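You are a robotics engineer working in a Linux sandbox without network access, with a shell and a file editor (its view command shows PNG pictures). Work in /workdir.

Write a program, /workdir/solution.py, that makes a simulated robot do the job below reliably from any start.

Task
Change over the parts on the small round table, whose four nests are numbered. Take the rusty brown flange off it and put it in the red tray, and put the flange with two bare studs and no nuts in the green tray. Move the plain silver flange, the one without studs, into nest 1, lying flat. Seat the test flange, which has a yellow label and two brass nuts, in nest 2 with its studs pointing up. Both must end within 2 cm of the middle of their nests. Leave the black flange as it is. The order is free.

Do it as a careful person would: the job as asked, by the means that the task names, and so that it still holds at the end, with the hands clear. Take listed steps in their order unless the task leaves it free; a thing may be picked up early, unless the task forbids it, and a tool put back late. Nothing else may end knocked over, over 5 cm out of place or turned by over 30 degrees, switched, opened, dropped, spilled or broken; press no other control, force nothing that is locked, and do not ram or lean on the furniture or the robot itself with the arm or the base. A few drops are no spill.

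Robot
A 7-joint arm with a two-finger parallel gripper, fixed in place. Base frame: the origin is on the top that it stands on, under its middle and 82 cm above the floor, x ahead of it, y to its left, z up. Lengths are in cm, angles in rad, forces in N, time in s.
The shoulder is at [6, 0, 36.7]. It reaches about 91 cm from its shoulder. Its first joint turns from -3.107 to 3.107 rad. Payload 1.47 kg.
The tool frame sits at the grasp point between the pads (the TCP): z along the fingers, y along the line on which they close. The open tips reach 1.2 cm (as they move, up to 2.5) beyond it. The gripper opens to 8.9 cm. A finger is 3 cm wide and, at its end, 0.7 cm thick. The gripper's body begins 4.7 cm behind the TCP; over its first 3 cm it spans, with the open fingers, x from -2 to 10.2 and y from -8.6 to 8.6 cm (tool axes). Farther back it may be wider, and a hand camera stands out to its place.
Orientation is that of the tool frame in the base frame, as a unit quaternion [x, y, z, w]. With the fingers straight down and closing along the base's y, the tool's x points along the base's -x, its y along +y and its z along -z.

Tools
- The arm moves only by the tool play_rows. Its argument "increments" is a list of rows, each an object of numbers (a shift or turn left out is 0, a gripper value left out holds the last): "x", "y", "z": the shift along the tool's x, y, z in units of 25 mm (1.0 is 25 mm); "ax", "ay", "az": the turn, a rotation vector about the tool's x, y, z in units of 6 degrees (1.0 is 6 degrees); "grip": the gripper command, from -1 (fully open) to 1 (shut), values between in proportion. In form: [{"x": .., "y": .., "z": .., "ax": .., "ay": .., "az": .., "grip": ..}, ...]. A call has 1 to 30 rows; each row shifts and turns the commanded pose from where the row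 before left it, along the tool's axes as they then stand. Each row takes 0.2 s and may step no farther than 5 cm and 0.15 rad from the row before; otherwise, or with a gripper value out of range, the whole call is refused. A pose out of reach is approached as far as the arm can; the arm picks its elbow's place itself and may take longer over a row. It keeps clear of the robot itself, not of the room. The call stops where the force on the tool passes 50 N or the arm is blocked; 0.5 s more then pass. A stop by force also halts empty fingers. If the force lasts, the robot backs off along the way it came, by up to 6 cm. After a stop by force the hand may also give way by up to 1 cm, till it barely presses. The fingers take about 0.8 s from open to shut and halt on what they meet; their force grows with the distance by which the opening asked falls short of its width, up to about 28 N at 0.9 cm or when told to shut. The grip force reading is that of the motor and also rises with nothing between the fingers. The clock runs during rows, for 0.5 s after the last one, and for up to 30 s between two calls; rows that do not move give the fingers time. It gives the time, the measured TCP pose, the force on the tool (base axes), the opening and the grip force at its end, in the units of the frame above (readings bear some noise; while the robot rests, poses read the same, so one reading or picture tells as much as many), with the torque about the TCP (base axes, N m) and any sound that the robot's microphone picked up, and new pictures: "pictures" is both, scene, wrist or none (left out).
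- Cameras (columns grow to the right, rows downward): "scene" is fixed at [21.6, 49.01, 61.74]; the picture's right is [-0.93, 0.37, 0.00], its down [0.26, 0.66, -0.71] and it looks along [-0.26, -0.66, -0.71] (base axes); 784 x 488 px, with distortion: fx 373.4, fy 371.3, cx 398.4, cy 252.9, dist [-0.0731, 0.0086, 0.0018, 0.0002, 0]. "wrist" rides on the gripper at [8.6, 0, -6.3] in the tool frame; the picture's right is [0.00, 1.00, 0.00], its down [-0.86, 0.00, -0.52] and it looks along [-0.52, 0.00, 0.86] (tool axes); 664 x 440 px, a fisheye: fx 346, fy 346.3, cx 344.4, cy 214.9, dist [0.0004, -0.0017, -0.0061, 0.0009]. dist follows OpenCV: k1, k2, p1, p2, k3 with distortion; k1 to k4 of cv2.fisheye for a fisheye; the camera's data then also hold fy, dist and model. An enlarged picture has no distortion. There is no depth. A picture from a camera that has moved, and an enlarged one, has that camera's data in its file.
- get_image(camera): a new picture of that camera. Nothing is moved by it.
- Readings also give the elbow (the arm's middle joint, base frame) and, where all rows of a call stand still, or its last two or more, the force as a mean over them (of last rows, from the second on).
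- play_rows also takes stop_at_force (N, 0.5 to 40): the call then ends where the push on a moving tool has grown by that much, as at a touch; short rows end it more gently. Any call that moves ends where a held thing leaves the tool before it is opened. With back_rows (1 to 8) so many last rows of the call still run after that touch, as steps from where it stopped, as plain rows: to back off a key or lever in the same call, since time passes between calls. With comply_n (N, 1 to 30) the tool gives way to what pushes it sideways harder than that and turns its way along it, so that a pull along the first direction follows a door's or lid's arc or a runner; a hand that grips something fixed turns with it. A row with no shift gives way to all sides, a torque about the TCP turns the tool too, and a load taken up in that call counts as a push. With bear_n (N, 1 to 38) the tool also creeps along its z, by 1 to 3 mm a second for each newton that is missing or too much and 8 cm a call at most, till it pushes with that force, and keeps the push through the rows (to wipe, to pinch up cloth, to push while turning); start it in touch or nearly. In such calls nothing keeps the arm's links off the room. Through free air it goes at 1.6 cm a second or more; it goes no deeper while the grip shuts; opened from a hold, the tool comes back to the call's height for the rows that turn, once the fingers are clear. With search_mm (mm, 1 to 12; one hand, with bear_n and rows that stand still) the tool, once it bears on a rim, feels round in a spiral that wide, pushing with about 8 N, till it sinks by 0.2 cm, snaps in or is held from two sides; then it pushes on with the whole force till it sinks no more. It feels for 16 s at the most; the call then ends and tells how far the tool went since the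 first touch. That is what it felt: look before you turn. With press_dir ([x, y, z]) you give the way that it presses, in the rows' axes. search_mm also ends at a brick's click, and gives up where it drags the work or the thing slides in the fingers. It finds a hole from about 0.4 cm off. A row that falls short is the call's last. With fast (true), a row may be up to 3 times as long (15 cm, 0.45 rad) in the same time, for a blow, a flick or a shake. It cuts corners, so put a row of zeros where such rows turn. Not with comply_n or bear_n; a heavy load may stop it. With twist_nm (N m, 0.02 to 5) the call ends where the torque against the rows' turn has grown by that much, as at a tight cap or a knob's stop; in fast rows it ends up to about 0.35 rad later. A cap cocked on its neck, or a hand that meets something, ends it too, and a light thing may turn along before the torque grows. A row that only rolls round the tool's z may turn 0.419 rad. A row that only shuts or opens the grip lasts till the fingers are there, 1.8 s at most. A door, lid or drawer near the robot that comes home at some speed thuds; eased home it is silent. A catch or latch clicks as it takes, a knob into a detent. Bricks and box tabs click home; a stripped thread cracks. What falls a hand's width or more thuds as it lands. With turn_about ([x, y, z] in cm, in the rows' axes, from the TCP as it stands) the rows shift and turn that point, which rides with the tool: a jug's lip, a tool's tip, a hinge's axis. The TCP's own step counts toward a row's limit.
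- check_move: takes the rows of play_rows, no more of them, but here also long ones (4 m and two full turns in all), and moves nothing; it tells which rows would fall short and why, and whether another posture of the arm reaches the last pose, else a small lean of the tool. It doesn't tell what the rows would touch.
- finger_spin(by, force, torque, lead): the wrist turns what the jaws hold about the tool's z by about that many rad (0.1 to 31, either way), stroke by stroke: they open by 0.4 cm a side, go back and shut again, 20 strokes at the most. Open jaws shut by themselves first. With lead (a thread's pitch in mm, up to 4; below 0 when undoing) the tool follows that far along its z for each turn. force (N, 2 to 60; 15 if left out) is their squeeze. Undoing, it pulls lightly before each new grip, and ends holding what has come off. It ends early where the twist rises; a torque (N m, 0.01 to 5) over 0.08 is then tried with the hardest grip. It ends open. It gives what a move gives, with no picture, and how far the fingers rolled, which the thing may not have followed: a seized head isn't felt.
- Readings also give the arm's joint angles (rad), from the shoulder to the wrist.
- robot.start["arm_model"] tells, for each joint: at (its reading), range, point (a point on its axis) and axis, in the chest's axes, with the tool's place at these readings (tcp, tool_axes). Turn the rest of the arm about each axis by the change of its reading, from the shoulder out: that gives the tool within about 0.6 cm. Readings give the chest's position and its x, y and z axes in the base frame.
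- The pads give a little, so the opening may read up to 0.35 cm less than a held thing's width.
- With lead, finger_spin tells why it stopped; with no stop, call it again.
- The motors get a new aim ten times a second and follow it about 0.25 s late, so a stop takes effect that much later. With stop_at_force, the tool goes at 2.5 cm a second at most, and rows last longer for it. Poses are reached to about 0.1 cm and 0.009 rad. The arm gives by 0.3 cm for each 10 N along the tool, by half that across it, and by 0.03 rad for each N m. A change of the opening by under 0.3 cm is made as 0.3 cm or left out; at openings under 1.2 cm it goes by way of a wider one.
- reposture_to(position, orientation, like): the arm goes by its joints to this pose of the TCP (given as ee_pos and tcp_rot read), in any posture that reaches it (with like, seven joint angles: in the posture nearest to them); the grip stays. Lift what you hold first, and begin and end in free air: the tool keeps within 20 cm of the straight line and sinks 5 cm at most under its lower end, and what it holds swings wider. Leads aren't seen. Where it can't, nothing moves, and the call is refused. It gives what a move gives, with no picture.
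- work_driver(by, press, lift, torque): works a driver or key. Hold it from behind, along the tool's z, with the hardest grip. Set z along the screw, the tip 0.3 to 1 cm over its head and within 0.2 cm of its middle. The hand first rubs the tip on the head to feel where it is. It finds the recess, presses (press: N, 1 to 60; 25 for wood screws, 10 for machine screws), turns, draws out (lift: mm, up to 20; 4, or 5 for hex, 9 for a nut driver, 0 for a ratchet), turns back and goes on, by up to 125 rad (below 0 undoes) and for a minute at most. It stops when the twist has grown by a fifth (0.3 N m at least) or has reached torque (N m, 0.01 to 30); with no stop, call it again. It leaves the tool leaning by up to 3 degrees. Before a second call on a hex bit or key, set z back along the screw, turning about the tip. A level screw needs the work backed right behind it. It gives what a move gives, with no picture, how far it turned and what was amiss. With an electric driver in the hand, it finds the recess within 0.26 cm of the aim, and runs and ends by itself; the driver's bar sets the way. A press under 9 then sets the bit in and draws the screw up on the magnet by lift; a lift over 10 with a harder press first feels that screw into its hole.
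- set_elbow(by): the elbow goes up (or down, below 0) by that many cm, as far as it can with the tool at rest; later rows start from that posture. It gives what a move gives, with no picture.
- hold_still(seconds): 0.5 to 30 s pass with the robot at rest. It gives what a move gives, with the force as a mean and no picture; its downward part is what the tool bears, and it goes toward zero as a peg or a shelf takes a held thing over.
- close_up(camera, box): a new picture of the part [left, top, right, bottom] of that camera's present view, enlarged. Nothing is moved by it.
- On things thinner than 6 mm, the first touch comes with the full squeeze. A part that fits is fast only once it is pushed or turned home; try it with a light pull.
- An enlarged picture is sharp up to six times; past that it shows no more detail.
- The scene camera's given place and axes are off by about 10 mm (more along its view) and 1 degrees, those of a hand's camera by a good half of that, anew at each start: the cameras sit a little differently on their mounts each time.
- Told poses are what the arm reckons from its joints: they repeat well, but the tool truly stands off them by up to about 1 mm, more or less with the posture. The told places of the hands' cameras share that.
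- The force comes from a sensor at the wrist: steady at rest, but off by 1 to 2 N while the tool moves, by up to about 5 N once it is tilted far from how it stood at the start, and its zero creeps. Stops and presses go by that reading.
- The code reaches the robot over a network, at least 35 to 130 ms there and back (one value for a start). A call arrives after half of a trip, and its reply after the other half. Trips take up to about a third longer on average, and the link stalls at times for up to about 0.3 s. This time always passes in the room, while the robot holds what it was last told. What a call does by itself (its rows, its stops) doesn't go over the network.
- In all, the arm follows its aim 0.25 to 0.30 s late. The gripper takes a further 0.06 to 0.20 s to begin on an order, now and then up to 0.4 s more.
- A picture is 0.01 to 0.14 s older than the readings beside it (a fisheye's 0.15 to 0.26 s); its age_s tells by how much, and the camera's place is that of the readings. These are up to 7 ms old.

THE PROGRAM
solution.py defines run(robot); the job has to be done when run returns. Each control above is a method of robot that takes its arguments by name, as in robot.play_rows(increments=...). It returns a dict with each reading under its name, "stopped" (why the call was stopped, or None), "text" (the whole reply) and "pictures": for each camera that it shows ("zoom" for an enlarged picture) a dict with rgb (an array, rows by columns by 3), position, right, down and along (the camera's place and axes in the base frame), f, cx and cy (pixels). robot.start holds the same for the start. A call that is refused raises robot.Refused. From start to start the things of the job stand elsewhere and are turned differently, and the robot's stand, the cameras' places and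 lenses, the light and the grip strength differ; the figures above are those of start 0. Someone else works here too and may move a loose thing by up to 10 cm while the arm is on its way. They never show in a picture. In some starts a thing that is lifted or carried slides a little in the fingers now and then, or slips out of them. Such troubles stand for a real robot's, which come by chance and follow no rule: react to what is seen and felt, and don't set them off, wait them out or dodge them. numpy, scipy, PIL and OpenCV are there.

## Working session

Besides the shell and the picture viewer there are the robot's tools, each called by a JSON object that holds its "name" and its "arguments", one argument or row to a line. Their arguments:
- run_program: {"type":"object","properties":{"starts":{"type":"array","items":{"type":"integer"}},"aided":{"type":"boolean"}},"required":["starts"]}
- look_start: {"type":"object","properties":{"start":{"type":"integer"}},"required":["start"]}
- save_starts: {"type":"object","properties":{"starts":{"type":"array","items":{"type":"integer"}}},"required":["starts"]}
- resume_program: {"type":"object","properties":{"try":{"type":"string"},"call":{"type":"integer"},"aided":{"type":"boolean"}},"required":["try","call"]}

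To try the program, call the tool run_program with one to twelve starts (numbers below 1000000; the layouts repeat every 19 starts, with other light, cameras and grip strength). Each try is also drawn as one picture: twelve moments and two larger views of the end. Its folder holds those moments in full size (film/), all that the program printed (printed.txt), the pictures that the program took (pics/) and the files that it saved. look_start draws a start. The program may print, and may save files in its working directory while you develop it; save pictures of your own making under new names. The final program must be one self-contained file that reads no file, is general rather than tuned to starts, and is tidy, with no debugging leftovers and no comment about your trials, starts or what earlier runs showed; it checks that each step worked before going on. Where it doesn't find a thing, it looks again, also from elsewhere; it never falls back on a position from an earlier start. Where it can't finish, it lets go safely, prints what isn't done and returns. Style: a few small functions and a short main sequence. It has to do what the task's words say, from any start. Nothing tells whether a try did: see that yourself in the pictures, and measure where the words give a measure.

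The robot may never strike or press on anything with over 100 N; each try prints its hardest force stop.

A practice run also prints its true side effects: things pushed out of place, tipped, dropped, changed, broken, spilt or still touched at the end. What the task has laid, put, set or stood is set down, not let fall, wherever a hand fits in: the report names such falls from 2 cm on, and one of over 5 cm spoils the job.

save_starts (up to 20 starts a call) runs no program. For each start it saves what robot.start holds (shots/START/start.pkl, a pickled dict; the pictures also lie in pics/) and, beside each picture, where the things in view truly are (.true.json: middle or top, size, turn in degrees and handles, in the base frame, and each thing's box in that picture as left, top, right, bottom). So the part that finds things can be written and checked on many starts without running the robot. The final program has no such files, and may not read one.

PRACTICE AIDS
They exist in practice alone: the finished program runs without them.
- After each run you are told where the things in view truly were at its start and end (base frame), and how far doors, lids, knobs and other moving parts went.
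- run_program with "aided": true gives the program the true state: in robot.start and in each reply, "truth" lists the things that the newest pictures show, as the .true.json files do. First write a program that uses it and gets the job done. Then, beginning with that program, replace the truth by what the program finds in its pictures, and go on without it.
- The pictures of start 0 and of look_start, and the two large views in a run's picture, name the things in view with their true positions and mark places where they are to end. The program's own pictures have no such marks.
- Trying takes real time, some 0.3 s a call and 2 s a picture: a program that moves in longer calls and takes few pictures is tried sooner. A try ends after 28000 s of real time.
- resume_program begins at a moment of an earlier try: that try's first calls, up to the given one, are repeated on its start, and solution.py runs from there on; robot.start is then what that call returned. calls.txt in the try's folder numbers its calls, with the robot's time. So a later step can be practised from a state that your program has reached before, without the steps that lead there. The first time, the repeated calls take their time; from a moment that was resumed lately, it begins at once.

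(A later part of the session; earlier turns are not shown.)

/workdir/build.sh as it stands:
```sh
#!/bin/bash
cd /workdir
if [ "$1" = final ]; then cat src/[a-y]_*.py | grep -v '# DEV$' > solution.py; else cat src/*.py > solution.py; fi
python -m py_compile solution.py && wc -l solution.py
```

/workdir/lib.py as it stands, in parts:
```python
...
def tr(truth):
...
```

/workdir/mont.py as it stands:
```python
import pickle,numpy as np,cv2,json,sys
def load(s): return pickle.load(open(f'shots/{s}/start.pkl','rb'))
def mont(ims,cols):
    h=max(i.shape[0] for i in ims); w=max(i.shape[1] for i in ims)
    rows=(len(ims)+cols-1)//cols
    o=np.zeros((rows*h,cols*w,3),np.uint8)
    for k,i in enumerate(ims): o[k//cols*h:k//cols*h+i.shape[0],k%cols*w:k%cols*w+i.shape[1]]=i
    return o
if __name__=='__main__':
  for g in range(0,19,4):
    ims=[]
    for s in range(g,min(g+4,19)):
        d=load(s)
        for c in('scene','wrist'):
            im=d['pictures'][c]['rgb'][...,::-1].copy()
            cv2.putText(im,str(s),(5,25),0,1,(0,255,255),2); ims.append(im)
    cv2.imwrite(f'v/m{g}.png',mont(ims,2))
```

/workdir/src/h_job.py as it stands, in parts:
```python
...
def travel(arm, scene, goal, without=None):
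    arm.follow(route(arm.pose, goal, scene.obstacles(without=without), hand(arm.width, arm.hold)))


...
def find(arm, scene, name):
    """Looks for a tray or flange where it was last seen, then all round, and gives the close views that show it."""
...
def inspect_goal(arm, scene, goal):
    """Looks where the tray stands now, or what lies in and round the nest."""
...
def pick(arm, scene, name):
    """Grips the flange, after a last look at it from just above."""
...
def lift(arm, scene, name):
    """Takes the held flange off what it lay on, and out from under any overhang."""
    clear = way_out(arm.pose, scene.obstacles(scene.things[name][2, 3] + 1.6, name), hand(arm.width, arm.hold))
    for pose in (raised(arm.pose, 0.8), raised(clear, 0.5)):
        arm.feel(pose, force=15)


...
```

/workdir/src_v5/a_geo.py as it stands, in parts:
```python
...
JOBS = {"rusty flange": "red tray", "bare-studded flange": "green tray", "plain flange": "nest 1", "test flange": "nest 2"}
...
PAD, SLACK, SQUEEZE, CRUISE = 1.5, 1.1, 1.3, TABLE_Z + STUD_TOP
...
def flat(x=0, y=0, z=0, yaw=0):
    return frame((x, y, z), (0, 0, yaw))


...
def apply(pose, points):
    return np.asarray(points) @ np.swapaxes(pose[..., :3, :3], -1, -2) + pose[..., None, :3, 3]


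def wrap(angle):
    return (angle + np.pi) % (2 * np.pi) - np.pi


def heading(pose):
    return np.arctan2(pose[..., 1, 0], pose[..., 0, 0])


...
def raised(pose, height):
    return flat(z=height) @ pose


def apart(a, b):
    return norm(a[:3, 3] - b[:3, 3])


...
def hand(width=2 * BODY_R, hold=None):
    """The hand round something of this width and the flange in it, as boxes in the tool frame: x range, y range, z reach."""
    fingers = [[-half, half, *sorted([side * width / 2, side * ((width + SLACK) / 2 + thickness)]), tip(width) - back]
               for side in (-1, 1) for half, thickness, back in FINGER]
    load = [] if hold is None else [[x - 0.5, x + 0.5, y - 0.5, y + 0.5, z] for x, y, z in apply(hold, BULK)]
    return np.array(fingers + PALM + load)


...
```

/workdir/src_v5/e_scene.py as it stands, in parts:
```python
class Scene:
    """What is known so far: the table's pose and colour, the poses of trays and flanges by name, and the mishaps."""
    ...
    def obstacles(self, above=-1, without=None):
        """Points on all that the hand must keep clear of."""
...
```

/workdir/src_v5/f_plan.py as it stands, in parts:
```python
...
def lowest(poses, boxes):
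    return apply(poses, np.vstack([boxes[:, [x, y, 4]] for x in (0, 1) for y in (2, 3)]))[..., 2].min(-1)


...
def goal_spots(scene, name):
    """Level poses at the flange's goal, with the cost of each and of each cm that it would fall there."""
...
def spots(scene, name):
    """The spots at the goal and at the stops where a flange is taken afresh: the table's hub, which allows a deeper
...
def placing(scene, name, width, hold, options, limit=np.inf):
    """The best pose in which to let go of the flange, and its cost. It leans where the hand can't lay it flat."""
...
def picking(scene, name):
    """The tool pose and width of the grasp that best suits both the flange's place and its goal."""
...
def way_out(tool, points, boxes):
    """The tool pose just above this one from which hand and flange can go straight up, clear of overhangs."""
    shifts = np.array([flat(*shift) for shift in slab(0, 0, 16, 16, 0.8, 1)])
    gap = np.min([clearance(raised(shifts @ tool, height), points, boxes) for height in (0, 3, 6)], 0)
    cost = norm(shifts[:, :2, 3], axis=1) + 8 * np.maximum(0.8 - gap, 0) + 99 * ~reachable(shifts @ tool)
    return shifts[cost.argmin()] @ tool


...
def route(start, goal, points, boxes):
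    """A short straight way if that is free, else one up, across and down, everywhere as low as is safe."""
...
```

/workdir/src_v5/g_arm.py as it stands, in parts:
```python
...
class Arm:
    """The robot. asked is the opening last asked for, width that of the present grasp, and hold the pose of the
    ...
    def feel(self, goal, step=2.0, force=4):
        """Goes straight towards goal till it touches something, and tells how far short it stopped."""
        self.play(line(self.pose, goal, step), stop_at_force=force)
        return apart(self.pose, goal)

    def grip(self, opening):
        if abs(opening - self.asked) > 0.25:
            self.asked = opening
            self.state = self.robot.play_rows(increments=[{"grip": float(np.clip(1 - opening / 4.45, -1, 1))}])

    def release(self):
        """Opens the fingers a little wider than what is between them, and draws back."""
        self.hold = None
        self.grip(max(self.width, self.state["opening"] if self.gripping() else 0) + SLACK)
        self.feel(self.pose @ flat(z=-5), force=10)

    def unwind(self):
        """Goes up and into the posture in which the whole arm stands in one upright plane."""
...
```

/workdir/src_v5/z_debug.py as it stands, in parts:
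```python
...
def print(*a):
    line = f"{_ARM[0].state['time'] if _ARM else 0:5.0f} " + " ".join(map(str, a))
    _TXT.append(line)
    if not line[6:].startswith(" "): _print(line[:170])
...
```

```bash
cd /workdir; cat t10.py | head -40; cat src/e_scene.py; grep "find_table" runs/024_start311/log.txt | tail -1
```

```text
from lib import *
import sys
allt=pickle.load(open('allt.pkl','rb'))
for s in map(int,sys.argv[1:]):
    T=tr(list(allt[s].values()));S=Scene();S.table=T['table'];S.things={k:v for k,v in T.items() if k!='table' and not k.startswith('tilt')}
    S.things.setdefault('red tray',flat(4,-38,0,1.5));print(s);t=time.time()
    for n in JOBS:
        try:
          for _ in range(3):
            t=time.time();g,w=picking(S,n);hold=inv(g)@S.things[n];B=hand(w,hold);wo=way_out(g,S.obstacles(S.things[n][2,3]+1.6,n),B);p,c=placing(S,n,w,hold,spots(S,n))
            r=np.array(route(raised(wo,1),raised(p@inv(hold),1.8 if apart(p,S.things[n])<17 else 4),S.obstacles(without=n),B))
            print('      ',n,'to',p[:3,3],round(c,1),'z',r[:,2,3].round().astype(int).tolist(),'tips',(lowest(g,hand(w))-S.things[n][2,3]).round(2),'reach',reachable(r).all(),round(time.time()-t,1),'s')
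            S.things[n]=p
            if -1<c<8 and apart(p,S.table)>1:break
        except Trouble as e: print('     ',e)


class Scene:
    """What is known so far: the table's pose and colour, the poses of trays and flanges by name, and the mishaps."""

    def __init__(self):
        self.table, self.white, self.things = None, None, {}
        self.handled, self.fallen, self.failed_grasps = set(), set(), []

    def floor_at(self, point):
        """The height of the surface under this point."""
        boxes = [(flat(), BASE_PLATE), *[(self.table, box) for box in EQUIPMENT], (self.table, (*GREY_TRAY[:4], TRAY_FLOOR)),
                 *[(self.things[name], (0, 0, *TRAYS[name][:2], TRAY_FLOOR)) for name in TRAYS if name in self.things]]
        floors = [box[4] for base, box in boxes if (2 * abs(apply(inv(base), [point])[0, :2] - box[:2]) < box[2:4]).all()]
        floors += [0, TABLE_Z * (norm(point[:2] - self.table[:2, 3]) < TABLE_R)]
        return max(floor for floor in floors if floor < max(point[2], 0) + 0.6)

    def obstacles(self, above=-1, without=None):
        """Points on all that the hand must keep clear of."""
        parts = [slab(*BASE_PLATE), wall(rectangle(*BASE_PLATE[2:4], 1.5), [*BASE_PLATE[:2], 7.5])[:80],
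                 circle(3, POLE, 1)[:, 0], circle(7, SHOULDER, 1.5)[:, 0]]
        if self.table is not None:
            parts.append(apply(self.table, FIXTURES))
        for name, pose in self.things.items():
            if name in TRAYS:
                length, width, height = TRAYS[name]
                parts.append(apply(pose, wall(rectangle(length - 0.5, width - 0.5, 1), height * UP)))
            elif name != without:
                parts.append(apply(pose, body(name)[::2]))
        points = np.vstack(parts)
        return points[points[:, 2] > above]

    def note_flanges(self, views, near, size):
        """Notes the flanges that lie about level within a square round near, and gives their names."""
        starts = [raised(top, -THICK) for view in views for floor in (0, TABLE_Z)
                  for top in matches(view, FLANGE, [*near[:2], floor + 0.2 + THICK], size, yaws(180, 5), 6)
                  if view.support(flange_edges, raised(top, -THICK), 3) > 0.4]
        found = {}
        for pose in sorted((flange_near(views, start) for start in starts), key=lambda pose: -flange_score(views, pose)):
            if flange_score(views, pose) > 0.48 and slant(pose) < 0.2 and all(apart(pose, new) > 2 for new in found.values()):
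                found.setdefault(name_of(views, pose, self.white), pose)
        found.pop(None, None)
        for name in found.keys() & STUDDED:
            found[name] = refine(views, studded_edges, found[name], [1, 1, 0.15, 0.1, 0.1, 0.1])
        self.things = {name: pose for name, pose in self.things.items()
                       if name in TRAYS or all(apart(pose, new) > 0.6 for new in found.values())} | found
        return list(found)

    def note_fallen(self, name, views, near, size):
        """Notes a flange that may lie any way up and on anything, as the one that is none of the others."""
        others = [(pose, flange_score(views, flange_near(views, pose))) for other, pose in self.things.items()
                  if other not in (name, *TRAYS)]
        poses = [refine(views, flange_edges, start, [2, 2, 2, 0.2, 0.2, 0.2], (12, 8, 6, 4, 3, 2, 1.5, 1.5))
                 for view in views for z in (2, 5, 8, 11) for start in slanted_flanges(view, [*near[:2], z], size)]
        poses = [pose for pose in poses if flange_score(views, pose) > 0.4 and apply(pose, PLATE)[:, 2].min() > -0.7
                 and all(apart(pose, other) > 3.5 or flange_score(views, pose) > score + 0.1 for other, score in others)]
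        if not poses:
            return False
        pose = max(poses, key=lambda pose: flange_score(views, pose))
        print("   fallen", round(flange_score(views, pose), 2), np.round([*pose[:3, 3], np.degrees(slant(pose))], 1))  # DEV
        self.things[name] = max(pose, pose @ flat(z=THICK) @ DOWN, key=lambda way_up: likelihood(views, name, way_up))
        return True

    def note(self, name, views, near, size):
        """Notes where the named thing shows in these views, and tells how well it does, from 0 to 1."""
        if name in TRAYS:
            pose, score = tray_in(views[0], name, self.white, near, size)
            if score > 0.08:
                self.things[name] = pose
            return score * (score > 0.08)
        if name in self.note_flanges(views, near, size):
            return 1
        return int(name in self.handled and self.note_fallen(name, views, near, size))
   20     find_table ([41.6, 17.58, 6.8, 179.64, 0.0], array([ 0.31,  0.34, -0.29]), {'red tray': [-3.4, -24.57, 0.0, 47.71, 0.0], 'test flange': [5.71, 25.9, 0.1, 91.83, 0.09], 'green tray': [3.48, 56.41, 0.0, 93.17, 0.0], 'black flange': [54.43, 17.53, 6.81, 89.84, 0.4], 'rusty flange': [31.28, 13.37, 6.78, 138.0, 0.58], 'plain flange': [41.68, 30.41, 6.73, -1.02, 1.03], 'bare-studded flange': [44.71, 8.48, 7.04, 83.2, 4.85]})
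```

```bash
cd /workdir; cat > t11.py <<'E'
from lib import *
S=Scene();S.table=flat(41.6,17.58,6.8,np.radians(179.64))
S.things={'red tray':flat(2.5,-32.1,0,np.radians(-12)),'black flange':flat(54.4,17.5,6.8,1.57),'plain flange':flat(41.7,30.4,6.8,0),'bare-studded flange':flat(44.7,8.5,7,1.45)}
n='rusty flange'
rng=np.random.default_rng(0)
cases=[(10.2,-31.7,-57),(10,-32,-50),(6.8,-32.8,45)]+[(*apply(S.things['red tray'],[[rng.uniform(-9,9),rng.uniform(-5,5),0]])[0,:2],rng.uniform(0,180)) for _ in range(12)]
for x,y,a in cases:
    S.things[n]=flat(x,y,0.4,np.radians(a))
    try:
        g,w=picking(S,n);hold=inv(g)@S.things[n];B=hand(w,hold);wo=way_out(g,S.obstacles(S.things[n][2,3]+1.6,n),B);p,c=placing(S,n,w,hold,spots(S,n))
        r=np.array(route(raised(wo,.5),raised(p@inv(hold),1.8),S.obstacles(without=n),B))
        print('      from',np.round([x,y,a],1),'to',p[:3,3],'turn',np.degrees(wrap(heading(p)-heading(S.things[n]))).round(),round(c,1),'z',r[:,2,3].round().astype(int).tolist())
    except Trouble as e: print(e)
E
python3 t11.py | grep -v "grasp cost"
```

```text
      from [ 10.2 -31.7 -57. ] to [  4.46 -32.52   0.5 ] turn 117.0 0.1 z [8, 12, 12, 12, 12, 12, 12, 12, 12, 12, 12, 12, 12, 12, 12, 12, 12, 12, 12, 12, 12, 12, 8, 4]
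      from [ 10 -32 -50] to [ -1.41 -31.27   0.5 ] turn 110.0 0.1 z [7, 10, 14, 14, 12, 12, 12, 12, 12, 12, 12, 12, 12, 12, 12, 12, 12, 12, 12, 12, 12, 12, 12, 12, 8, 4]
      from [  6.8 -32.8  45. ] to [  6.41 -32.93   0.5 ] turn 75.0 0.1 z [8, 12, 12, 12, 12, 12, 12, 12, 12, 12, 12, 12, 12, 8, 4]
      from [  4.4 -34.9   7.4] to [ -1.41 -31.27   0.5 ] turn 53.0 0.1 z [8, 12, 12, 12, 12, 12, 12, 12, 12, 12, 12, 12, 12, 8, 4]
      from [ -5.4 -27.2 164.3] to [ -1.41 -31.27   0.5 ] turn -104.0 0.1 z [7, 11, 14, 14, 14, 14, 13, 13, 13, 13, 13, 13, 13, 13, 13, 13, 13, 13, 9, 5]
      from [  4.9 -30.3  97.9] to [  6.41 -32.93   0.5 ] turn 22.0 0.1 z [4, 4, 4]
      from [ 10.8 -30.6   0.5] to [  0.54 -31.68   0.5 ] turn -0.0 0.1 z [4, 4, 4, 4, 4]
      from [  7.8 -38.  131.3] to [ -1.41 -31.27   0.5 ] turn 49.0 0.1 z [4, 4, 4, 4, 5, 5, 5]
      from [ -2.5 -27.3  97.5] to [ -1.41 -31.27   0.5 ] turn -67.0 0.1 z [7, 10, 14, 14, 14, 12, 12, 12, 12, 12, 12, 12, 12, 8, 4]
      from [ -1.2 -32.1   5.1] to [ -1.41 -31.27   0.5 ] turn 25.0 0.1 z [4, 4, 4, 4]
      from [ -3.8 -29.  116.5] to [ -1.41 -31.27   0.5 ] turn -86.0 0.1 z [8, 12, 12, 12, 12, 12, 12, 12, 12, 12, 12, 12, 12, 12, 12, 8, 4]
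      from [  4.3 -33.7 179.5] to [  6.41 -32.93   0.5 ] turn 121.0 0.1 z [8, 12, 12, 12, 12, 12, 12, 12, 12, 12, 12, 12, 12, 12, 12, 12, 12, 12, 12, 8, 4]
      from [ 11.4 -32.1 117.1] to [  6.41 -32.93   0.5 ] turn 153.0 0.1 z [8, 12, 14, 14, 14, 14, 14, 14, 14, 14, 14, 12, 12, 12, 12, 12, 12, 12, 12, 12, 12, 12, 12, 12, 12, 8, 4]
      from [  5.6 -33.9  24.3] to [  6.41 -32.93   0.5 ] turn 96.0 0.1 z [8, 12, 12, 12, 12, 12, 12, 12, 12, 12, 12, 12, 12, 12, 12, 12, 8, 4]
      from [  6.5 -32.7  55.8] to [  6.41 -32.93   0.5 ] turn 64.0 0.1 z [8, 12, 12, 12, 12, 12, 12, 12, 12, 12, 12, 12, 8, 4]
```

```bash
cd /workdir; cat > src/zz_opts.py <<'E'
def change_over(arm, scene):
    name = "rusty flange"
    inspect_goal(arm, scene, JOBS[name]); find(arm, scene, name); pick(arm, scene, name); lift(arm, scene, name)
    spot = placing(scene, name, arm.width, arm.hold, [np.array(c) for c in zip(*goal_spots(scene, name))])[0]
    travel(arm, scene, raised(spot @ inv(arm.hold), 9), name)
    arm.hold = None; arm.grip(arm.width + SLACK); scene.things[name] = spot
    arm.unwind()
    find(arm, scene, name); pick(arm, scene, name)
    arm.feel(raised(arm.pose, 1.8), force=15)
    print("lifted", arm.state["time"])
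    arm.feel(raised(arm.pose, -6), 0.12, 3)
    arm.release()
    return []
E
./build.sh
```

```text
1167 solution.py
```

{"name": "run_program", "arguments": {
  "starts": [311]
}}

```text
start 311: the program ran to its end; ended at 117 s after 43 calls; force stops 0; side effects: rusty flange was dropped, not set down; rusty flange was let fall 8 cm into its place; picture: runs/034_start311/film.png
truly, at the start (base frame, cm): rusty flange middle [31.3, 13.2, 7.1], turned -41.0 degrees; red scrap tray top [2.5, -32.1, 0.3], turned -12.0 degrees; zinc-plated flange middle [41.5, 30.3, 7.1], turned 180.0 degrees; round table nest one top [28.7, 17.5, 6.8], turned -90.0 degrees; bare studded flange middle [44.5, 8.4, 8.7], turned -97.0 degrees; green tray top [3.4, 55.8, 0.3], turned -86.0 degrees; studded test flange middle [5.3, 25.5, 1.7], turned -90.0 degrees; round table nest two top [41.5, 4.7, 6.8], turned 0.0 degrees; blackened flange middle [54.3, 17.5, 7.1], turned 90.0 degrees; brass nut middle [5.3, 30.1, 1.0], turned -90.0 degrees; brass nut middle [5.3, 20.9, 1.0], turned -90.0 degrees; small round table middle [41.5, 17.5, 6.2], turned to 0.0 degrees (shut 0.0, open 360.0)
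truly, at the end (base frame, cm): rusty flange middle [-1.3, -31.3, 0.7], turned -148.0 degrees; red scrap tray top [2.5, -32.1, 0.3], turned -12.0 degrees; zinc-plated flange middle [41.5, 30.3, 7.1], turned 180.0 degrees; round table nest one top [28.7, 17.5, 6.8], turned -90.0 degrees; bare studded flange middle [44.5, 8.4, 8.7], turned -97.0 degrees; green tray top [3.4, 55.8, 0.3], turned -86.0 degrees; studded test flange middle [5.3, 25.5, 1.7], turned -90.0 degrees; round table nest two top [41.5, 4.7, 6.8], turned 0.0 degrees; blackened flange middle [54.3, 17.5, 7.1], turned 90.0 degrees; red scrap tray middle [2.5, -32.1, 4.5], turned -12.0 degrees
truly, parts that move: small round table turns from 0 (shut) to 360 (open) degrees: 0 at the start, 0 to 0 on the way, -0 at the end; round table power switch turns from 0 (shut) to 90 (open) degrees: 0 at the start, 0 to 0 on the way, 0 at the end; round table index button slides from 0 (shut) to 4 (open) mm: -0 at the start, -0 to -0 on the way, -0 at the end; scale power button slides from 0 (shut) to 4 (open) mm: -0 at the start, -0 to -0 on the way, -0 at the end; scale pan slides from 0 (shut) to 8 (open) mm: -0 at the start, -0 to -0 on the way, -0 at the end
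  104 lifted 104.1
  117 All four flanges are in place.
```

```bash
cd /workdir; tail -8 runs/034_start311/calls.txt; cat > mk.sh <<'E'
#!/bin/bash
# mk.sh shift lift
cat > /workdir/src/zz_opts.py <<F
def run(robot):
    arm = Arm(robot); arm.asked = 5.8
    if $2: arm.feel(raised(arm.pose, $2)); arm.feel(raised(arm.pose, -$2))
    if $1: arm.feel(flat($1) @ arm.pose)
    arm.feel(raised(arm.pose, -6), 0.12, 3)
    arm.release(); arm.unwind()
F
/workdir/build.sh
E
chmod +x mk.sh; ./mk.sh 3 0
```

```text
36 100.9 s play_rows
37 102.2 s play_rows
38 104.1 s play_rows
39 108.2 s play_rows
40 109.2 s play_rows
41 112.5 s play_rows
42 115.7 s play_rows
43 117.4 s reposture_to
1160 solution.py
```

{"name": "resume_program", "arguments": {
  "try": "034_start311",
  "call": 38
}}

```text
start 311: the program ran to its end; ended at 120 s after 6 calls; force stops 0; side effects: rusty flange was dropped, not set down; rusty flange was let fall 8 cm into its place; picture: runs/035_start311/film.png
truly, at the start (base frame, cm): rusty flange middle [31.3, 13.2, 7.1], turned -41.0 degrees; red scrap tray top [2.5, -32.1, 0.3], turned -12.0 degrees; zinc-plated flange middle [41.5, 30.3, 7.1], turned 180.0 degrees; round table nest one top [28.7, 17.5, 6.8], turned -90.0 degrees; bare studded flange middle [44.5, 8.4, 8.7], turned -97.0 degrees; green tray top [3.4, 55.8, 0.3], turned -86.0 degrees; studded test flange middle [5.3, 25.5, 1.7], turned -90.0 degrees; round table nest two top [41.5, 4.7, 6.8], turned 0.0 degrees; blackened flange middle [54.3, 17.5, 7.1], turned 90.0 degrees; brass nut middle [5.3, 30.1, 1.0], turned -90.0 degrees; brass nut middle [5.3, 20.9, 1.0], turned -90.0 degrees; small round table middle [41.5, 17.5, 6.2], turned to 0.0 degrees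 (shut 0.0, open 360.0)
truly, at the end (base frame, cm): rusty flange middle [1.7, -31.3, 0.7], turned -148.0 degrees; red scrap tray top [2.5, -32.1, 0.3], turned -12.0 degrees; zinc-plated flange middle [41.5, 30.3, 7.1], turned 180.0 degrees; round table nest one top [28.7, 17.5, 6.8], turned -90.0 degrees; bare studded flange middle [44.5, 8.4, 8.7], turned -97.0 degrees; green tray top [3.4, 55.8, 0.3], turned -86.0 degrees; studded test flange middle [5.3, 25.5, 1.7], turned -90.0 degrees; round table nest two top [41.5, 4.7, 6.8], turned 0.0 degrees; blackened flange middle [54.3, 17.5, 7.1], turned 90.0 degrees; red scrap tray middle [2.5, -32.1, 4.5], turned -12.0 degrees
truly, parts that move: small round table turns from 0 (shut) to 360 (open) degrees: 0 at the start, 0 to 0 on the way, -0 at the end; round table power switch turns from 0 (shut) to 90 (open) degrees: 0 at the start, 0 to 0 on the way, 0 at the end; round table index button slides from 0 (shut) to 4 (open) mm: -0 at the start, -0 to -0 on the way, -0 at the end; scale power button slides from 0 (shut) to 4 (open) mm: -0 at the start, -0 to -0 on the way, -0 at the end; scale pan slides from 0 (shut) to 8 (open) mm: -0 at the start, -0 to -0 on the way, -0 at the end
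```

```bash
cd /workdir; ./mk.sh 0 8
```

```text
1160 solution.py
```

{"name": "resume_program", "arguments": {
  "try": "034_start311",
  "call": 38
}}

```text
start 311: the program ran to its end; ended at 127 s after 7 calls; force stops 0; side effects: rusty flange was dropped, not set down; rusty flange was let fall 8 cm into its place; picture: runs/036_start311/film.png
truly, at the start (base frame, cm): rusty flange middle [31.3, 13.2, 7.1], turned -41.0 degrees; red scrap tray top [2.5, -32.1, 0.3], turned -12.0 degrees; zinc-plated flange middle [41.5, 30.3, 7.1], turned 180.0 degrees; round table nest one top [28.7, 17.5, 6.8], turned -90.0 degrees; bare studded flange middle [44.5, 8.4, 8.7], turned -97.0 degrees; green tray top [3.4, 55.8, 0.3], turned -86.0 degrees; studded test flange middle [5.3, 25.5, 1.7], turned -90.0 degrees; round table nest two top [41.5, 4.7, 6.8], turned 0.0 degrees; blackened flange middle [54.3, 17.5, 7.1], turned 90.0 degrees; brass nut middle [5.3, 30.1, 1.0], turned -90.0 degrees; brass nut middle [5.3, 20.9, 1.0], turned -90.0 degrees; small round table middle [41.5, 17.5, 6.2], turned to 0.0 degrees (shut 0.0, open 360.0)
truly, at the end (base frame, cm): rusty flange middle [-1.3, -31.3, 0.7], turned -148.0 degrees; red scrap tray top [2.5, -32.1, 0.3], turned -12.0 degrees; zinc-plated flange middle [41.5, 30.3, 7.1], turned 180.0 degrees; round table nest one top [28.7, 17.5, 6.8], turned -90.0 degrees; bare studded flange middle [44.5, 8.4, 8.7], turned -97.0 degrees; green tray top [3.4, 55.8, 0.3], turned -86.0 degrees; studded test flange middle [5.3, 25.5, 1.7], turned -90.0 degrees; round table nest two top [41.5, 4.7, 6.8], turned 0.0 degrees; blackened flange middle [54.3, 17.5, 7.1], turned 90.0 degrees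; red scrap tray middle [2.5, -32.1, 4.5], turned -12.0 degrees
truly, parts that move: small round table turns from 0 (shut) to 360 (open) degrees: 0 at the start, 0 to 0 on the way, 0 at the end; round table index button slides from 0 (shut) to 4 (open) mm: -0 at the start, -0 to -0 on the way, -0 at the end; round table power switch turns from 0 (shut) to 90 (open) degrees: 0 at the start, 0 to 0 on the way, 0 at the end
```

```bash
cd /workdir; : > src/zz_opts.py; cat > slips.py <<'E'
import glob,re,ast,collections
rows=[]
for f in sorted(glob.glob('runs/0*_start*/log.txt')):
    run=f.split('/')[1]
    if int(run[:3])<12 or int(run[:3])>28: continue
    L=open(f).read().replace('np.float64','').replace('array','').split('\n'); g=None
    if any('test drop' in l for l in L): continue
    for l in L:
        if not l[:5].strip().isdigit(): continue
        t=int(l[:5])
        m=re.search(r"> pick \['(.*?)'\]",l)
        if m: g=dict(run=run,name=m[1][:5],holds=[],end=None,w=None,t0=None)
        if not g: continue
        m=re.search(r"grasp cost.*?\(\(([\d.]+)\).*\[(.*)\]",l)
        if m: g['w']=float(m[1]); g['g']=[float(x) for x in m[2].split(',')]
        if '> lift' in l: g['t0']=t; rows.append(g)
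        m=re.search(r"check_hold \((\[.*?\]), ([\d.]+)",l)
        if m: g['holds'].append((t-g['t0'],ast.literal_eval(m[1])))
        m=re.search(r"! .*?\[\] (\[.*?\])",l)
        if m: g['pos']=ast.literal_eval(m[1])
        if 'slipped out' in l: g['end']='slip'; g['dt']=t-g['t0']; g=None
        elif '> is_done' in l and g['t0'] is not None: g['end']='ok'; g['dt']=t-g['t0']; g=None
print(len(rows),collections.Counter((g['name'],g['end']) for g in rows), len({g['run'] for g in rows}))
for g in rows:
    if g['end']=='slip': print(g['run'],g['name'],g['w'],g['g'][2],g['g'][4],'dt',g['dt'],g.get('pos'),[(t,h[2],round(h[0],1)) for t,h in g['holds']])
print()
for g in rows:
    h=[x[1] for x in g['holds']]
    if g['end']=='ok' and h and (h[-1][2]-h[0][2]>0.2 or abs(h[-1][0]-h[0][0])>.4): print('slid',g['run'],g['name'],g['w'],[(t,h[2],round(h[0],1)) for t,h in g['holds']])
E
python3 slips.py
```

```text
582 Counter({('bare-', 'ok'): 166, ('rusty', 'ok'): 147, ('test ', 'ok'): 92, ('plain', 'ok'): 80, ('test ', 'slip'): 38, ('bare-', 'slip'): 24, ('rusty', 'slip'): 19, ('plain', 'slip'): 16}) 80
012_start11 test  7.1 1.9 -0.0 dt 1 [0.46, 43.79, 2.68] []
012_start11 test  7.1 1.9 0.0 dt 6 [18.7, 39.71, 12.6] [(3, 1.92, -0.2)]
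012_start11 test  1.8 3.5 0.0 dt 8 [41.75, 11.13, 13.5] [(5, 2.72, -0.1)]
012_start14 bare- 7.1 8.9 -0.0 dt 5 [39.28, 7.29, 12.34] [(3, 1.88, -0.2)]
012_start17 bare- 7.1 8.7 0.0 dt 4 [43.24, -2.92, 13.78] [(3, 1.9, 0.4)]
012_start17 bare- 7.1 8.7 0.0 dt 5 [42.79, 8.77, 13.67] [(3, 1.98, 0.3)]
012_start17 bare- 7.1 9.1 -0.0 dt 7 [25.01, 37.7, 6.72] [(3, 2.03, 0.9)]
012_start17 plain 7.1 8.7 -0.0 dt 1 [41.63, 15.51, 9.58] []
012_start17 test  7.1 1.9 -0.0 dt 5 [5.83, 38.97, 12.4] [(3, 1.92, -0.3)]
012_start8 rusty 7.1 9.1 -8.0 dt 5 [35.58, -7.48, 15.49] [(3, 1.96, 0.4)]
012_start8 bare- 7.1 8.7 -0.0 dt 4 [43.07, -2.36, 13.54] [(3, 1.9, -0.6)]
013_start0 test  7.1 1.8 -0.0 dt 13 [36.84, 19.59, 13.41] [(3, 1.87, -0.1), (10, 1.99, 0.0)]
013_start16 test  7.1 2.2 23.0 dt 3 [84.5, 5.32, 3.9] []
013_start16 test  7.1 2.2 23.0 dt 9 [54.86, -42.15, 13.14] [(3, 1.99, -1.7)]
013_start17 test  7.1 1.8 -0.0 dt 8 [41.85, -10.19, 13.26] [(3, 1.85, -0.2)]
013_start6 plain 7.1 8.6 -0.0 dt 3 [41.54, 30.3, 10.06] []
013_start6 plain 7.1 8.6 -0.0 dt 2 [41.58, 30.23, 9.56] []
013_start6 test  7.1 1.8 -0.0 dt 3 [0.07, 32.88, 3.15] []
014_start100 rusty 7.1 8.7 -0.0 dt 5 [43.82, 8.26, 16.52] [(3, 1.59, -0.1)]
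014_start100 rusty 7.1 8.6 -0.0 dt 5 [44.3, 3.34, 17.84] [(3, 1.57, -0.2)]
014_start100 test  7.1 1.8 -0.0 dt 6 [38.23, 19.49, 12.89] [(3, 1.87, -0.2)]
014_start105 rusty 7.1 8.6 -0.0 dt 5 [41.76, -10.3, 14.69] [(3, 1.5, -0.1)]
014_start105 test  7.1 1.8 -0.0 dt 5 [0.75, 40.77, 12.22] [(4, 1.77, -0.2)]
014_start105 test  7.1 1.8 0.0 dt 9 [41.92, -14.98, 12.91] [(3, 1.79, -0.3)]
014_start105 test  7.1 8.9 0.0 dt 5 [41.0, -15.3, 11.08] [(3, 1.85, 0.4)]
014_start106 rusty 7.1 8.6 -0.0 dt 4 [38.96, 16.69, 10.57] [(3, 1.83, -0.2)]
014_start106 rusty 7.1 8.6 0.0 dt 6 [40.45, 17.28, 11.97] [(3, 1.91, 1.0)]
014_start106 bare- 7.1 8.6 0.0 dt 6 [30.75, 36.58, 12.11] [(3, 1.48, -0.2)]
014_start106 test  7.1 1.8 0.0 dt 5 [7.25, 43.66, 12.38] [(3, 1.77, -0.3)]
014_start106 test  7.1 1.8 0.0 dt 2 [0.71, 44.16, 2.76] []
015_start111 bare- 7.1 9.0 -8.0 dt 8 [63.28, -42.02, 12.43] [(3, 2.0, 1.4)]
015_start111 bare- 0.8 4.0 23.0 dt 4 [62.83, -14.37, 14.45] [(3, 5.44, 2.0)]
015_start111 test  7.1 2.2 23.0 dt 6 [78.74, -13.22, 13.07] [(3, 1.9, -1.6)]
015_start111 test  7.1 3.9 -0.0 dt 5 [75.83, -20.12, 13.92] [(3, 1.88, -1.6)]
015_start111 test  1.8 2.5 -0.0 dt 2 [73.07, -15.67, 3.3] []
015_start111 test  1.8 2.5 0.0 dt 7 [56.5, -37.92, 13.41] [(3, 2.68, -0.0)]
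015_start112 rusty 7.1 8.6 0.0 dt 5 [41.67, 2.62, 10.71] [(3, 1.89, -0.1)]
015_start112 bare- 7.1 8.6 0.0 dt 6 [41.25, 2.53, 10.87] [(3, 1.83, 0.4)]
015_start113 rusty 7.1 8.7 0.0 dt 1 [32.08, 6.41, 9.56] []
015_start113 bare- 7.1 8.6 0.0 dt 5 [43.1, -1.35, 12.76] [(4, 1.84, -0.1)]
015_start113 bare- 7.1 8.7 0.0 dt 5 [43.08, -1.11, 12.88] [(3, 1.7, -0.1)]
015_start113 bare- 7.1 8.6 -0.0 dt 6 [37.34, 19.41, 11.96] [(4, 1.49, -0.2)]
015_start113 plain 7.1 8.6 -0.0 dt 4 [39.64, 12.33, 12.23] [(3, 1.81, -0.2)]
015_start113 plain 7.1 8.6 -0.0 dt 4 [39.78, 12.32, 12.22] [(2, 1.81, -0.1)]
017_start116 bare- 7.1 8.6 0.0 dt 5 [41.77, -6.17, 10.7] [(3, 1.56, -0.1)]
017_start116 plain 7.1 8.6 -0.0 dt 5 [37.62, 4.28, 12.34] [(3, 1.91, -0.1)]
017_start116 test  7.1 1.8 0.0 dt 10 [42.74, -15.81, 13.54] [(3, 1.84, -1.4)]
017_start116 test  7.1 8.7 -0.0 dt 2 [42.04, -11.7, 9.84] []
017_start118 rusty 7.1 8.6 0.0 dt 2 [32.25, 1.45, 9.93] []
017_start118 plain 7.1 8.6 -0.0 dt 5 [37.11, 7.55, 12.35] [(3, 1.8, -0.6)]
017_start118 plain 7.1 8.9 0.0 dt 1 [39.43, 11.92, 9.76] []
017_start130 bare- 7.1 9.1 8.0 dt 2 [55.49, -42.21, 9.82] []
018_start167 rusty 7.1 8.8 0.0 dt 6 [46.67, -40.89, 10.54] [(3, 1.76, 1.0), (6, 1.66, 1.0)]
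018_start167 test  7.1 2.1 16.0 dt 7 [70.58, -20.09, 12.85] [(4, 2.01, -1.3)]
019_start201 bare- 7.1 8.6 0.0 dt 5 [41.8, 12.22, 12.64] [(4, 1.85, -0.1)]
019_start201 bare- 7.1 8.6 -0.0 dt 2 [41.57, 17.7, 9.81] []
019_start201 test  7.1 1.8 0.0 dt 5 [6.26, 43.43, 12.34] [(3, 1.78, -0.2)]
019_start201 test  7.1 1.8 0.0 dt 6 [30.56, 31.3, 12.54] [(3, 1.74, -0.2)]
019_start201 test  7.1 1.8 -0.0 dt 3 [2.3, 39.89, 3.16] []
019_start201 test  7.1 1.8 0.0 dt 5 [8.71, 39.52, 12.28] [(3, 1.76, -0.2)]
019_start205 bare- 7.1 8.6 0.0 dt 5 [56.67, -30.86, 12.12] [(3, 1.54, -0.1)]
019_start205 plain 7.1 8.6 0.0 dt 6 [48.96, -29.74, 12.55] [(3, 1.9, -0.1)]
019_start206 rusty 7.1 8.7 -0.0 dt 18 [36.18, 1.64, 3.54] [(3, 1.8, -0.6), (8, 2.09, -0.5), (16, 2.09, -0.7)]
019_start206 bare- 7.1 8.8 8.0 dt 6 [67.92, -41.8, 11.08] [(4, 2.05, -0.7)]
020_start208 rusty 7.1 8.6 0.0 dt 12 [0.27, -35.09, 5.38] [(3, 1.52, -0.1), (9, 1.5, 0.1)]
020_start213 rusty 7.1 8.6 0.0 dt 1 [32.43, 1.34, 9.7] []
020_start213 rusty 7.1 8.7 0.0 dt 8 [41.52, -2.6, 10.88] [(3, 1.73, -0.1)]
020_start213 bare- 7.1 8.8 0.0 dt 7 [41.82, -2.65, 10.88] [(3, 1.78, -0.2)]
020_start213 plain 7.1 8.6 -0.0 dt 5 [37.5, 8.0, 12.35] [(3, 1.88, -0.7)]
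020_start213 plain 7.1 9.1 -0.0 dt 5 [33.87, 2.99, 12.29] [(3, 2.05, -0.1)]
020_start218 bare- 7.1 8.6 -0.0 dt 5 [41.7, -2.57, 12.08] [(3, 1.91, -0.1)]
020_start218 test  7.1 1.8 0.0 dt 5 [13.37, 29.41, 14.83] [(3, 1.89, -0.7)]
020_start218 test  7.1 2.0 -8.0 dt 13 [40.66, -14.8, 10.39] [(3, 2.05, 1.1), (10, 1.89, 1.1), (12, 1.91, 1.1)]
024_start301 plain 7.1 9.2 38.0 dt 3 [78.14, -37.66, 10.67] []
024_start301 plain 7.1 9.4 45.8 dt 5 [75.75, -35.16, 13.86] [(3, 1.8, -1.7)]
024_start303 rusty 7.1 8.6 0.0 dt 6 [36.22, 5.07, 12.11] [(3, 1.76, -0.0)]
024_start303 rusty 7.1 8.6 0.0 dt 5 [36.77, 4.42, 12.01] [(3, 1.41, -0.0)]
024_start303 bare- 7.1 8.6 0.0 dt 4 [39.94, 13.42, 12.21] [(3, 1.49, -0.2)]
024_start303 bare- 7.1 8.6 0.0 dt 3 [41.56, 2.52, 9.9] []
024_start303 test  7.1 1.8 0.0 dt 4 [4.09, 38.7, 12.18] [(3, 1.78, -0.2)]
024_start303 test  7.1 1.8 0.0 dt 4 [4.09, 38.96, 12.13] [(2, 1.83, -0.2)]
024_start304 test  7.1 1.8 0.0 dt 4 [-2.08, 33.2, 12.2] [(3, 1.79, -0.2)]
024_start306 rusty 7.1 8.8 -0.0 dt 3 [31.15, -2.66, 10.23] []
024_start306 test  7.1 1.8 0.0 dt 7 [37.05, 17.49, 12.53] [(4, 1.9, -1.6)]
024_start310 plain 7.1 8.6 -0.0 dt 6 [30.68, 19.34, 12.59] [(3, 1.85, -0.1)]
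024_start310 test  7.1 1.8 0.0 dt 11 [28.57, 25.98, 12.97] [(3, 1.85, -0.2), (8, 2.09, -0.0)]
027_start313 bare- 7.1 8.6 -0.0 dt 6 [42.18, -2.43, 10.87] [(3, 1.83, -0.6)]
027_start313 test  7.1 1.8 0.0 dt 9 [42.36, -15.19, 13.09] [(3, 1.9, -0.7)]
027_start314 rusty 7.1 8.6 0.0 dt 5 [38.34, -2.34, 10.57] [(3, 1.44, 0.0)]
027_start314 test  7.1 1.8 0.0 dt 7 [43.02, 13.29, 13.02] [(3, 1.83, -0.2)]
027_start314 test  7.1 1.8 0.0 dt 12 [30.18, 27.94, 13.33] [(3, 1.83, -0.4), (9, 2.01, -0.2)]
027_start316 plain 7.1 8.6 -0.0 dt 5 [38.83, 0.74, 12.19] [(3, 1.85, -0.1)]
027_start316 plain 7.1 9.0 0.0 dt 6 [31.57, -6.07, 12.29] [(3, 1.84, -0.1)]
027_start322 test  7.1 1.8 0.0 dt 12 [37.13, 20.44, 13.27] [(3, 1.8, -0.2), (10, 2.03, -0.1)]
027_start322 test  7.1 8.8 -0.0 dt 6 [42.79, -10.84, 13.18] [(3, 1.74, -1.5)]
027_start323 bare- 7.1 8.6 0.0 dt 5 [39.03, 8.24, 12.12] [(3, 1.58, -0.1)]
027_start324 rusty 7.1 8.6 0.0 dt 2 [28.78, -2.58, 10.06] []

slid 012_start17 test  7.1 [(3, 1.86, -0.2), (9, 2.08, -0.2), (11, 2.11, -0.2)]
slid 013_start16 rusty 7.1 [(3, 1.91, -0.7), (8, 1.93, -0.7), (12, 2.28, -0.7)]
slid 013_start16 bare- 7.1 [(3, 2.12, -0.7), (6, 2.35, -0.6), (8, 2.37, -0.6)]
slid 013_start17 rusty 7.1 [(3, 1.52, -0.0), (8, 1.54, -0.5), (14, 1.58, -0.5)]
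slid 013_start6 plain 7.1 [(3, 1.87, -0.2), (7, 2.1, -0.3), (10, 2.16, -0.3)]
slid 013_start6 test  7.1 [(2, 1.9, -0.2), (8, 2.15, -0.0), (10, 2.14, 0.0)]
slid 014_start100 rusty 7.1 [(3, 1.57, -0.1), (12, 1.64, 0.5), (16, 1.69, 0.4)]
slid 014_start105 bare- 7.1 [(3, 1.59, -0.1), (7, 2.0, 0.0), (10, 2.04, 0.0)]
slid 015_start111 rusty 7.1 [(3, 1.7, -0.7), (8, 1.98, -0.6), (12, 1.99, -0.6)]
slid 015_start111 bare- 0.8 [(3, 5.08, 2.4), (7, 5.53, 1.4), (11, 5.7, 1.4)]
slid 017_start115 test  7.1 [(3, 1.76, -0.1), (10, 1.96, -0.0), (12, 2.02, -0.1)]
slid 017_start118 rusty 7.1 [(3, 1.53, -0.6), (11, 1.54, -0.9), (16, 1.64, -1.2)]
slid 017_start118 bare- 7.1 [(4, 1.55, -0.1), (8, 1.64, 0.4), (11, 1.7, 0.4)]
slid 017_start130 rusty 7.1 [(3, 1.78, -0.7), (8, 2.21, -0.7), (12, 2.19, -0.7)]
slid 017_start130 test  7.1 [(3, 1.92, -1.7), (9, 2.2, -1.7), (11, 2.23, -1.7)]
slid 018_start129 test  0.8 [(3, 6.45, 2.3), (5, 6.65, 2.0), (7, 6.79, 1.8)]
slid 018_start130 rusty 7.1 [(3, 1.74, -0.7), (8, 1.73, -0.7), (17, 1.99, -0.8)]
slid 018_start148 test  0.8 [(4, 6.38, 2.3), (6, 6.63, 1.7), (8, 6.81, 1.6)]
slid 018_start167 plain 7.1 [(3, 1.86, -0.1), (8, 2.17, -0.1), (10, 2.19, -0.0)]
slid 018_start167 test  0.8 [(3, 6.33, 2.4), (6, 6.77, 1.9), (7, 7.0, 1.8)]
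slid 019_start201 test  7.1 [(4, 1.75, -0.2), (9, 1.97, -0.2), (12, 2.04, -0.2)]
slid 019_start205 test  0.8 [(3, 6.48, 2.2), (6, 6.67, 1.7), (7, 6.78, 1.6)]
slid 019_start205 test  7.1 [(3, 2.03, -1.4), (11, 2.27, -1.5), (13, 2.28, -1.5)]
slid 020_start217 rusty 7.1 [(3, 1.54, -0.1), (8, 1.6, 0.4), (13, 1.61, 0.4)]
slid 024_start300 test  0.8 [(3, 6.47, 2.2), (5, 6.63, 1.7), (7, 6.75, 1.7)]
slid 024_start301 bare- 7.1 [(3, 2.08, -1.7), (7, 2.32, -1.8), (9, 2.35, -1.8)]
slid 024_start304 test  7.1 [(2, 1.86, -0.2), (10, 2.07, -0.3), (13, 2.13, -0.3)]
slid 024_start310 bare- 7.1 [(2, 1.53, -0.2), (6, 1.99, -0.2), (9, 2.07, -0.2)]
slid 027_start313 rusty 7.1 [(3, 1.57, -0.1), (9, 2.08, 0.6), (13, 2.14, 0.5)]
slid 027_start316 bare- 7.1 [(3, 1.61, -0.1), (8, 1.65, -0.6), (10, 1.64, -0.6)]
slid 027_start319 test  0.8 [(3, 6.39, 2.3), (6, 6.51, 1.9), (7, 6.58, 1.9)]
slid 027_start324 test  7.1 [(3, 1.81, -0.3), (10, 2.02, -0.3), (13, 2.07, -0.3)]
```

```bash
cd /workdir; cat > t12.py <<'E'
from lib import *
import sys, builtins, lib
allt=pickle.load(open('allt.pkl','rb'))
P=builtins.print
builtins.print=lambda *a,**k:None
for s in map(int,sys.argv[1:]):
  out=[]
  for order in (['rusty flange','bare-studded flange'],['bare-studded flange','rusty flange']):
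    T=tr(list(allt[s].values()));S=Scene();S.table=T['table'];S.things={k:v for k,v in T.items() if k!='table' and not k.startswith('tilt')}
    S.things.setdefault('red tray',flat(4,-38,0,1.5))
    o=f"[d {apart(S.things[order[0]],S.table):4.1f}]"
    for n in order:
        try:
          o+=' '+n[:4]+':'
          for _ in range(3):
            g,w=picking(S,n);hold=inv(g)@S.things[n];p,c=placing(S,n,w,hold,spots(S,n))
            hub=apart(p,S.table)<1
            o+=f" w{w:.1f} d{(S.things[n][2,3]-lowest(g,hand(w))):.2f}"+(' hub' if hub else '')
            S.things[n]=p
            if not hub:break
        except Trouble as e: o+=str(e)
    out.append(o)
  P(s,'\n   '.join(out))
E
for a in "0 1 2 3 4" "5 6 7 8 9" "10 11 12 13 14" "15 16 17 18"; do python3 t12.py $a > /tmp/t12_${a%% *}.txt & done; wait; cat /tmp/t12_{0,5,10,15}.txt
```

```text
0 [d 10.6] rust: w7.1 d0.40 bare: w7.1 d0.40 hub w7.1 d0.28
   [d  9.3] bare: w7.1 d0.40 hub w7.1 d0.28 rust: w7.1 d0.40 hub w7.1 d0.28
1 [d 12.8] rust: w7.1 d0.10 hub w7.1 d0.50 bare: w7.1 d0.10 hub w7.1 d0.50
   [d 10.3] bare: w7.1 d0.10 hub w7.1 d0.50 rust: w7.1 d0.10 hub w7.1 d0.50
2 [d 10.4] rust: w7.1 d0.40 hub w7.1 d0.28 bare: w7.1 d0.50 hub w7.1 d0.38
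   [d 15.4] bare: w7.1 d0.50 hub w7.1 d0.38 rust: w7.1 d0.40 hub w7.1 d0.28
3 [d 13.2] rust: w7.1 d0.40 hub w7.1 d0.28 bare: w7.1 d0.30 hub w7.1 d0.70
   [d 13.6] bare: w7.1 d0.30 hub w7.1 d0.70 rust: w7.1 d0.40 hub w7.1 d0.28
4 [d 10.1] rust: w7.1 d0.10 bare: w7.1 d0.30 hub w7.1 d0.70
   [d 10.1] bare: w7.1 d0.30 rust: w7.1 d0.10 hub w7.1 d0.50
5 [d 11.2] rust: w7.1 d0.10 hub w7.1 d0.50 bare: w7.1 d0.10 hub w7.1 d0.50
   [d 16.3] bare: w7.1 d0.10 hub w7.1 d0.50 rust: w7.1 d0.10 hub w7.1 d0.50
6 [d 12.8] rust: w7.1 d0.10 hub w7.1 d0.50 bare: w7.1 d0.10 hub w7.1 d0.50
   [d 10.5] bare: w7.1 d0.10 hub w7.1 d0.50 rust: w7.1 d0.10 hub w7.1 d0.50
7 [d 11.1] rust: w7.1 d0.10 bare: w7.1 d0.30 hub w7.1 d0.70
   [d  9.6] bare: w7.1 d0.30 hub w7.1 d0.70 rust: w7.1 d0.10 hub w7.1 d0.50
8 [d  9.7] rust: w7.1 d0.50 hub w7.1 d0.38 bare: w7.1 d0.10 hub w7.1 d0.50
   [d 12.8] bare: w7.1 d0.10 hub w7.1 d0.50 rust: w7.1 d0.50 hub w7.1 d0.38
9 [d  8.8] rust: w7.1 d0.40 hub w7.1 d0.28 bare: w7.1 d0.10 hub w7.1 d0.50
   [d 12.7] bare: w7.1 d0.10 hub w7.1 d0.50 rust: w7.1 d0.40 hub w7.1 d0.28
10 [d 10.0] rust: w7.1 d0.50 hub w7.1 d0.38 bare: w7.1 d0.10 hub w7.1 d0.50
   [d 12.8] bare: w7.1 d0.10 hub w7.1 d0.50 rust: w7.1 d0.50 hub w7.1 d0.38
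11 [d 10.3] rust: w7.1 d0.10 hub w7.1 d0.50 bare: w7.1 d0.10 hub w7.1 d0.50
   [d 12.8] bare: w7.1 d0.10 hub w7.1 d0.50 rust: w7.1 d0.10 hub w7.1 d0.50
12 [d 12.8] rust: w7.1 d0.10 hub w7.1 d0.50 bare: w7.1 d0.10 hub w7.1 d0.50
   [d 12.8] bare: w7.1 d0.10 hub w7.1 d0.50 rust: w7.1 d0.10 hub w7.1 d0.50
13 [d 12.8] rust: w7.1 d0.10 bare: w7.1 d0.10 hub w7.1 d0.50
   [d 10.5] bare: w7.1 d0.10 hub w7.1 d0.50 rust: w7.1 d0.10
14 [d 10.8] rust: w7.1 d0.10 hub w7.1 d0.50 bare: w7.1 d0.30 hub w7.1 d0.70
   [d 13.5] bare: w7.1 d0.30 hub w7.1 d0.70 rust: w7.1 d0.10 hub w7.1 d0.50
15 [d 12.8] rust: w7.1 d0.10 hub w7.1 d0.50 bare: w7.1 d0.10 hub w7.1 d0.50
   [d 12.8] bare: w7.1 d0.10 hub w7.1 d0.50 rust: w7.1 d0.10 hub w7.1 d0.50
16 [d 11.3] rust: w7.1 d0.30 bare: w7.1 d0.10 hub w7.1 d0.50
   [d 12.7] bare: w7.1 d0.10 hub w7.1 d0.50 rust: w7.1 d0.30
17 [d 11.4] rust: w7.1 d0.10 hub w7.1 d0.50 bare: w7.1 d0.10 hub w7.1 d0.50
   [d 12.7] bare: w7.1 d0.10 hub w7.1 d0.50 rust: w7.1 d0.10 hub w7.1 d0.50
18 [d 10.2] rust: w7.1 d0.10 hub w7.1 d0.50 bare: w7.1 d0.10 hub w7.1 d0.50
   [d 10.7] bare: w7.1 d0.10 hub w7.1 d0.50 rust: w7.1 d0.10 hub w7.1 d0.50
```

```bash
cd /workdir; grep -n "heading(\|bearing(" src/[a-y]*.py | grep -v DEV; sed -n 75,112p src/a_geo.py; cat ed.py
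```

```text
src/a_geo.py:79:def heading(pose):
src/a_geo.py:83:def bearing(pose):
src/c_table.py:20:    first, marks = flat(*poses[0][:2, 3], TABLE_Z, heading(poses[0])), BLOCKS[::8, 0]
src/c_table.py:28:            quarter = flat(yaw=np.round((heading(table) - heading(pose)) / (np.pi / 2)) * np.pi / 2)
src/f_plan.py:9:    return (span < UPPER_ARM + FOREARM - 0.6) & (span > 14) & (abs(wrap(heading(poses) - bearing(poses))) < 2.4)
src/f_plan.py:27:    cost = 3 * slant(poses) + 0.1 * wrap(heading(poses) - bearing(poses)) ** 2
src/f_plan.py:52:    poses = np.array([flat(*target, bearing(frame(target))) @ frame(rotvec=(0, -tilt, 0)) @ back
src/f_plan.py:186:        local = inv(flat(*SHOULDER, bearing(pose))) @ pose @ DOWN
src/f_plan.py:187:        return np.r_[bearing(pose), local[:3, 3], Rotation.from_matrix(local[:3, :3]).as_rotvec()]
src/g_arm.py:64:        turn = float(bearing(self.pose))
src/h_job.py:36:        views, outward = [], flat(yaw=bearing(table))[:3, 0]
def wrap(angle):
    return (angle + np.pi) % (2 * np.pi) - np.pi


def heading(pose):
    return np.arctan2(pose[..., 1, 0], pose[..., 0, 0])


def bearing(pose):
    return np.arctan2(pose[..., 1, 3] - SHOULDER[1], pose[..., 0, 3] - SHOULDER[0])


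def radius(pose):
    return norm(pose[..., :2, 3] - SHOULDER[:2], axis=-1)


def slant(pose):
    return np.arccos(np.clip(abs(pose[..., 2, 2]), 0, 1))


def unit(vector):
    return vector / (norm(vector, axis=-1, keepdims=True) + 1e-9)


def raised(pose, height):
    return flat(z=height) @ pose


def apart(a, b):
    return norm(a[:3, 3] - b[:3, 3])


def grid(length, width, step):
    x, y = np.meshgrid(*[np.linspace(-size / 2, size / 2, round(size / step) + 1) for size in (length, width)])
    return np.stack([x, y, 0 * x], -1)


def slab(x, y, length, width, top, step=1.5):
def sub(p,*pairs):
    p='/workdir/src/'+p;s=open(p).read()
    for a,b in zip(pairs[::2],pairs[1::2]):
        assert a in s,a
        s=s.replace(a,b)
    open(p,'w').write(s)
```

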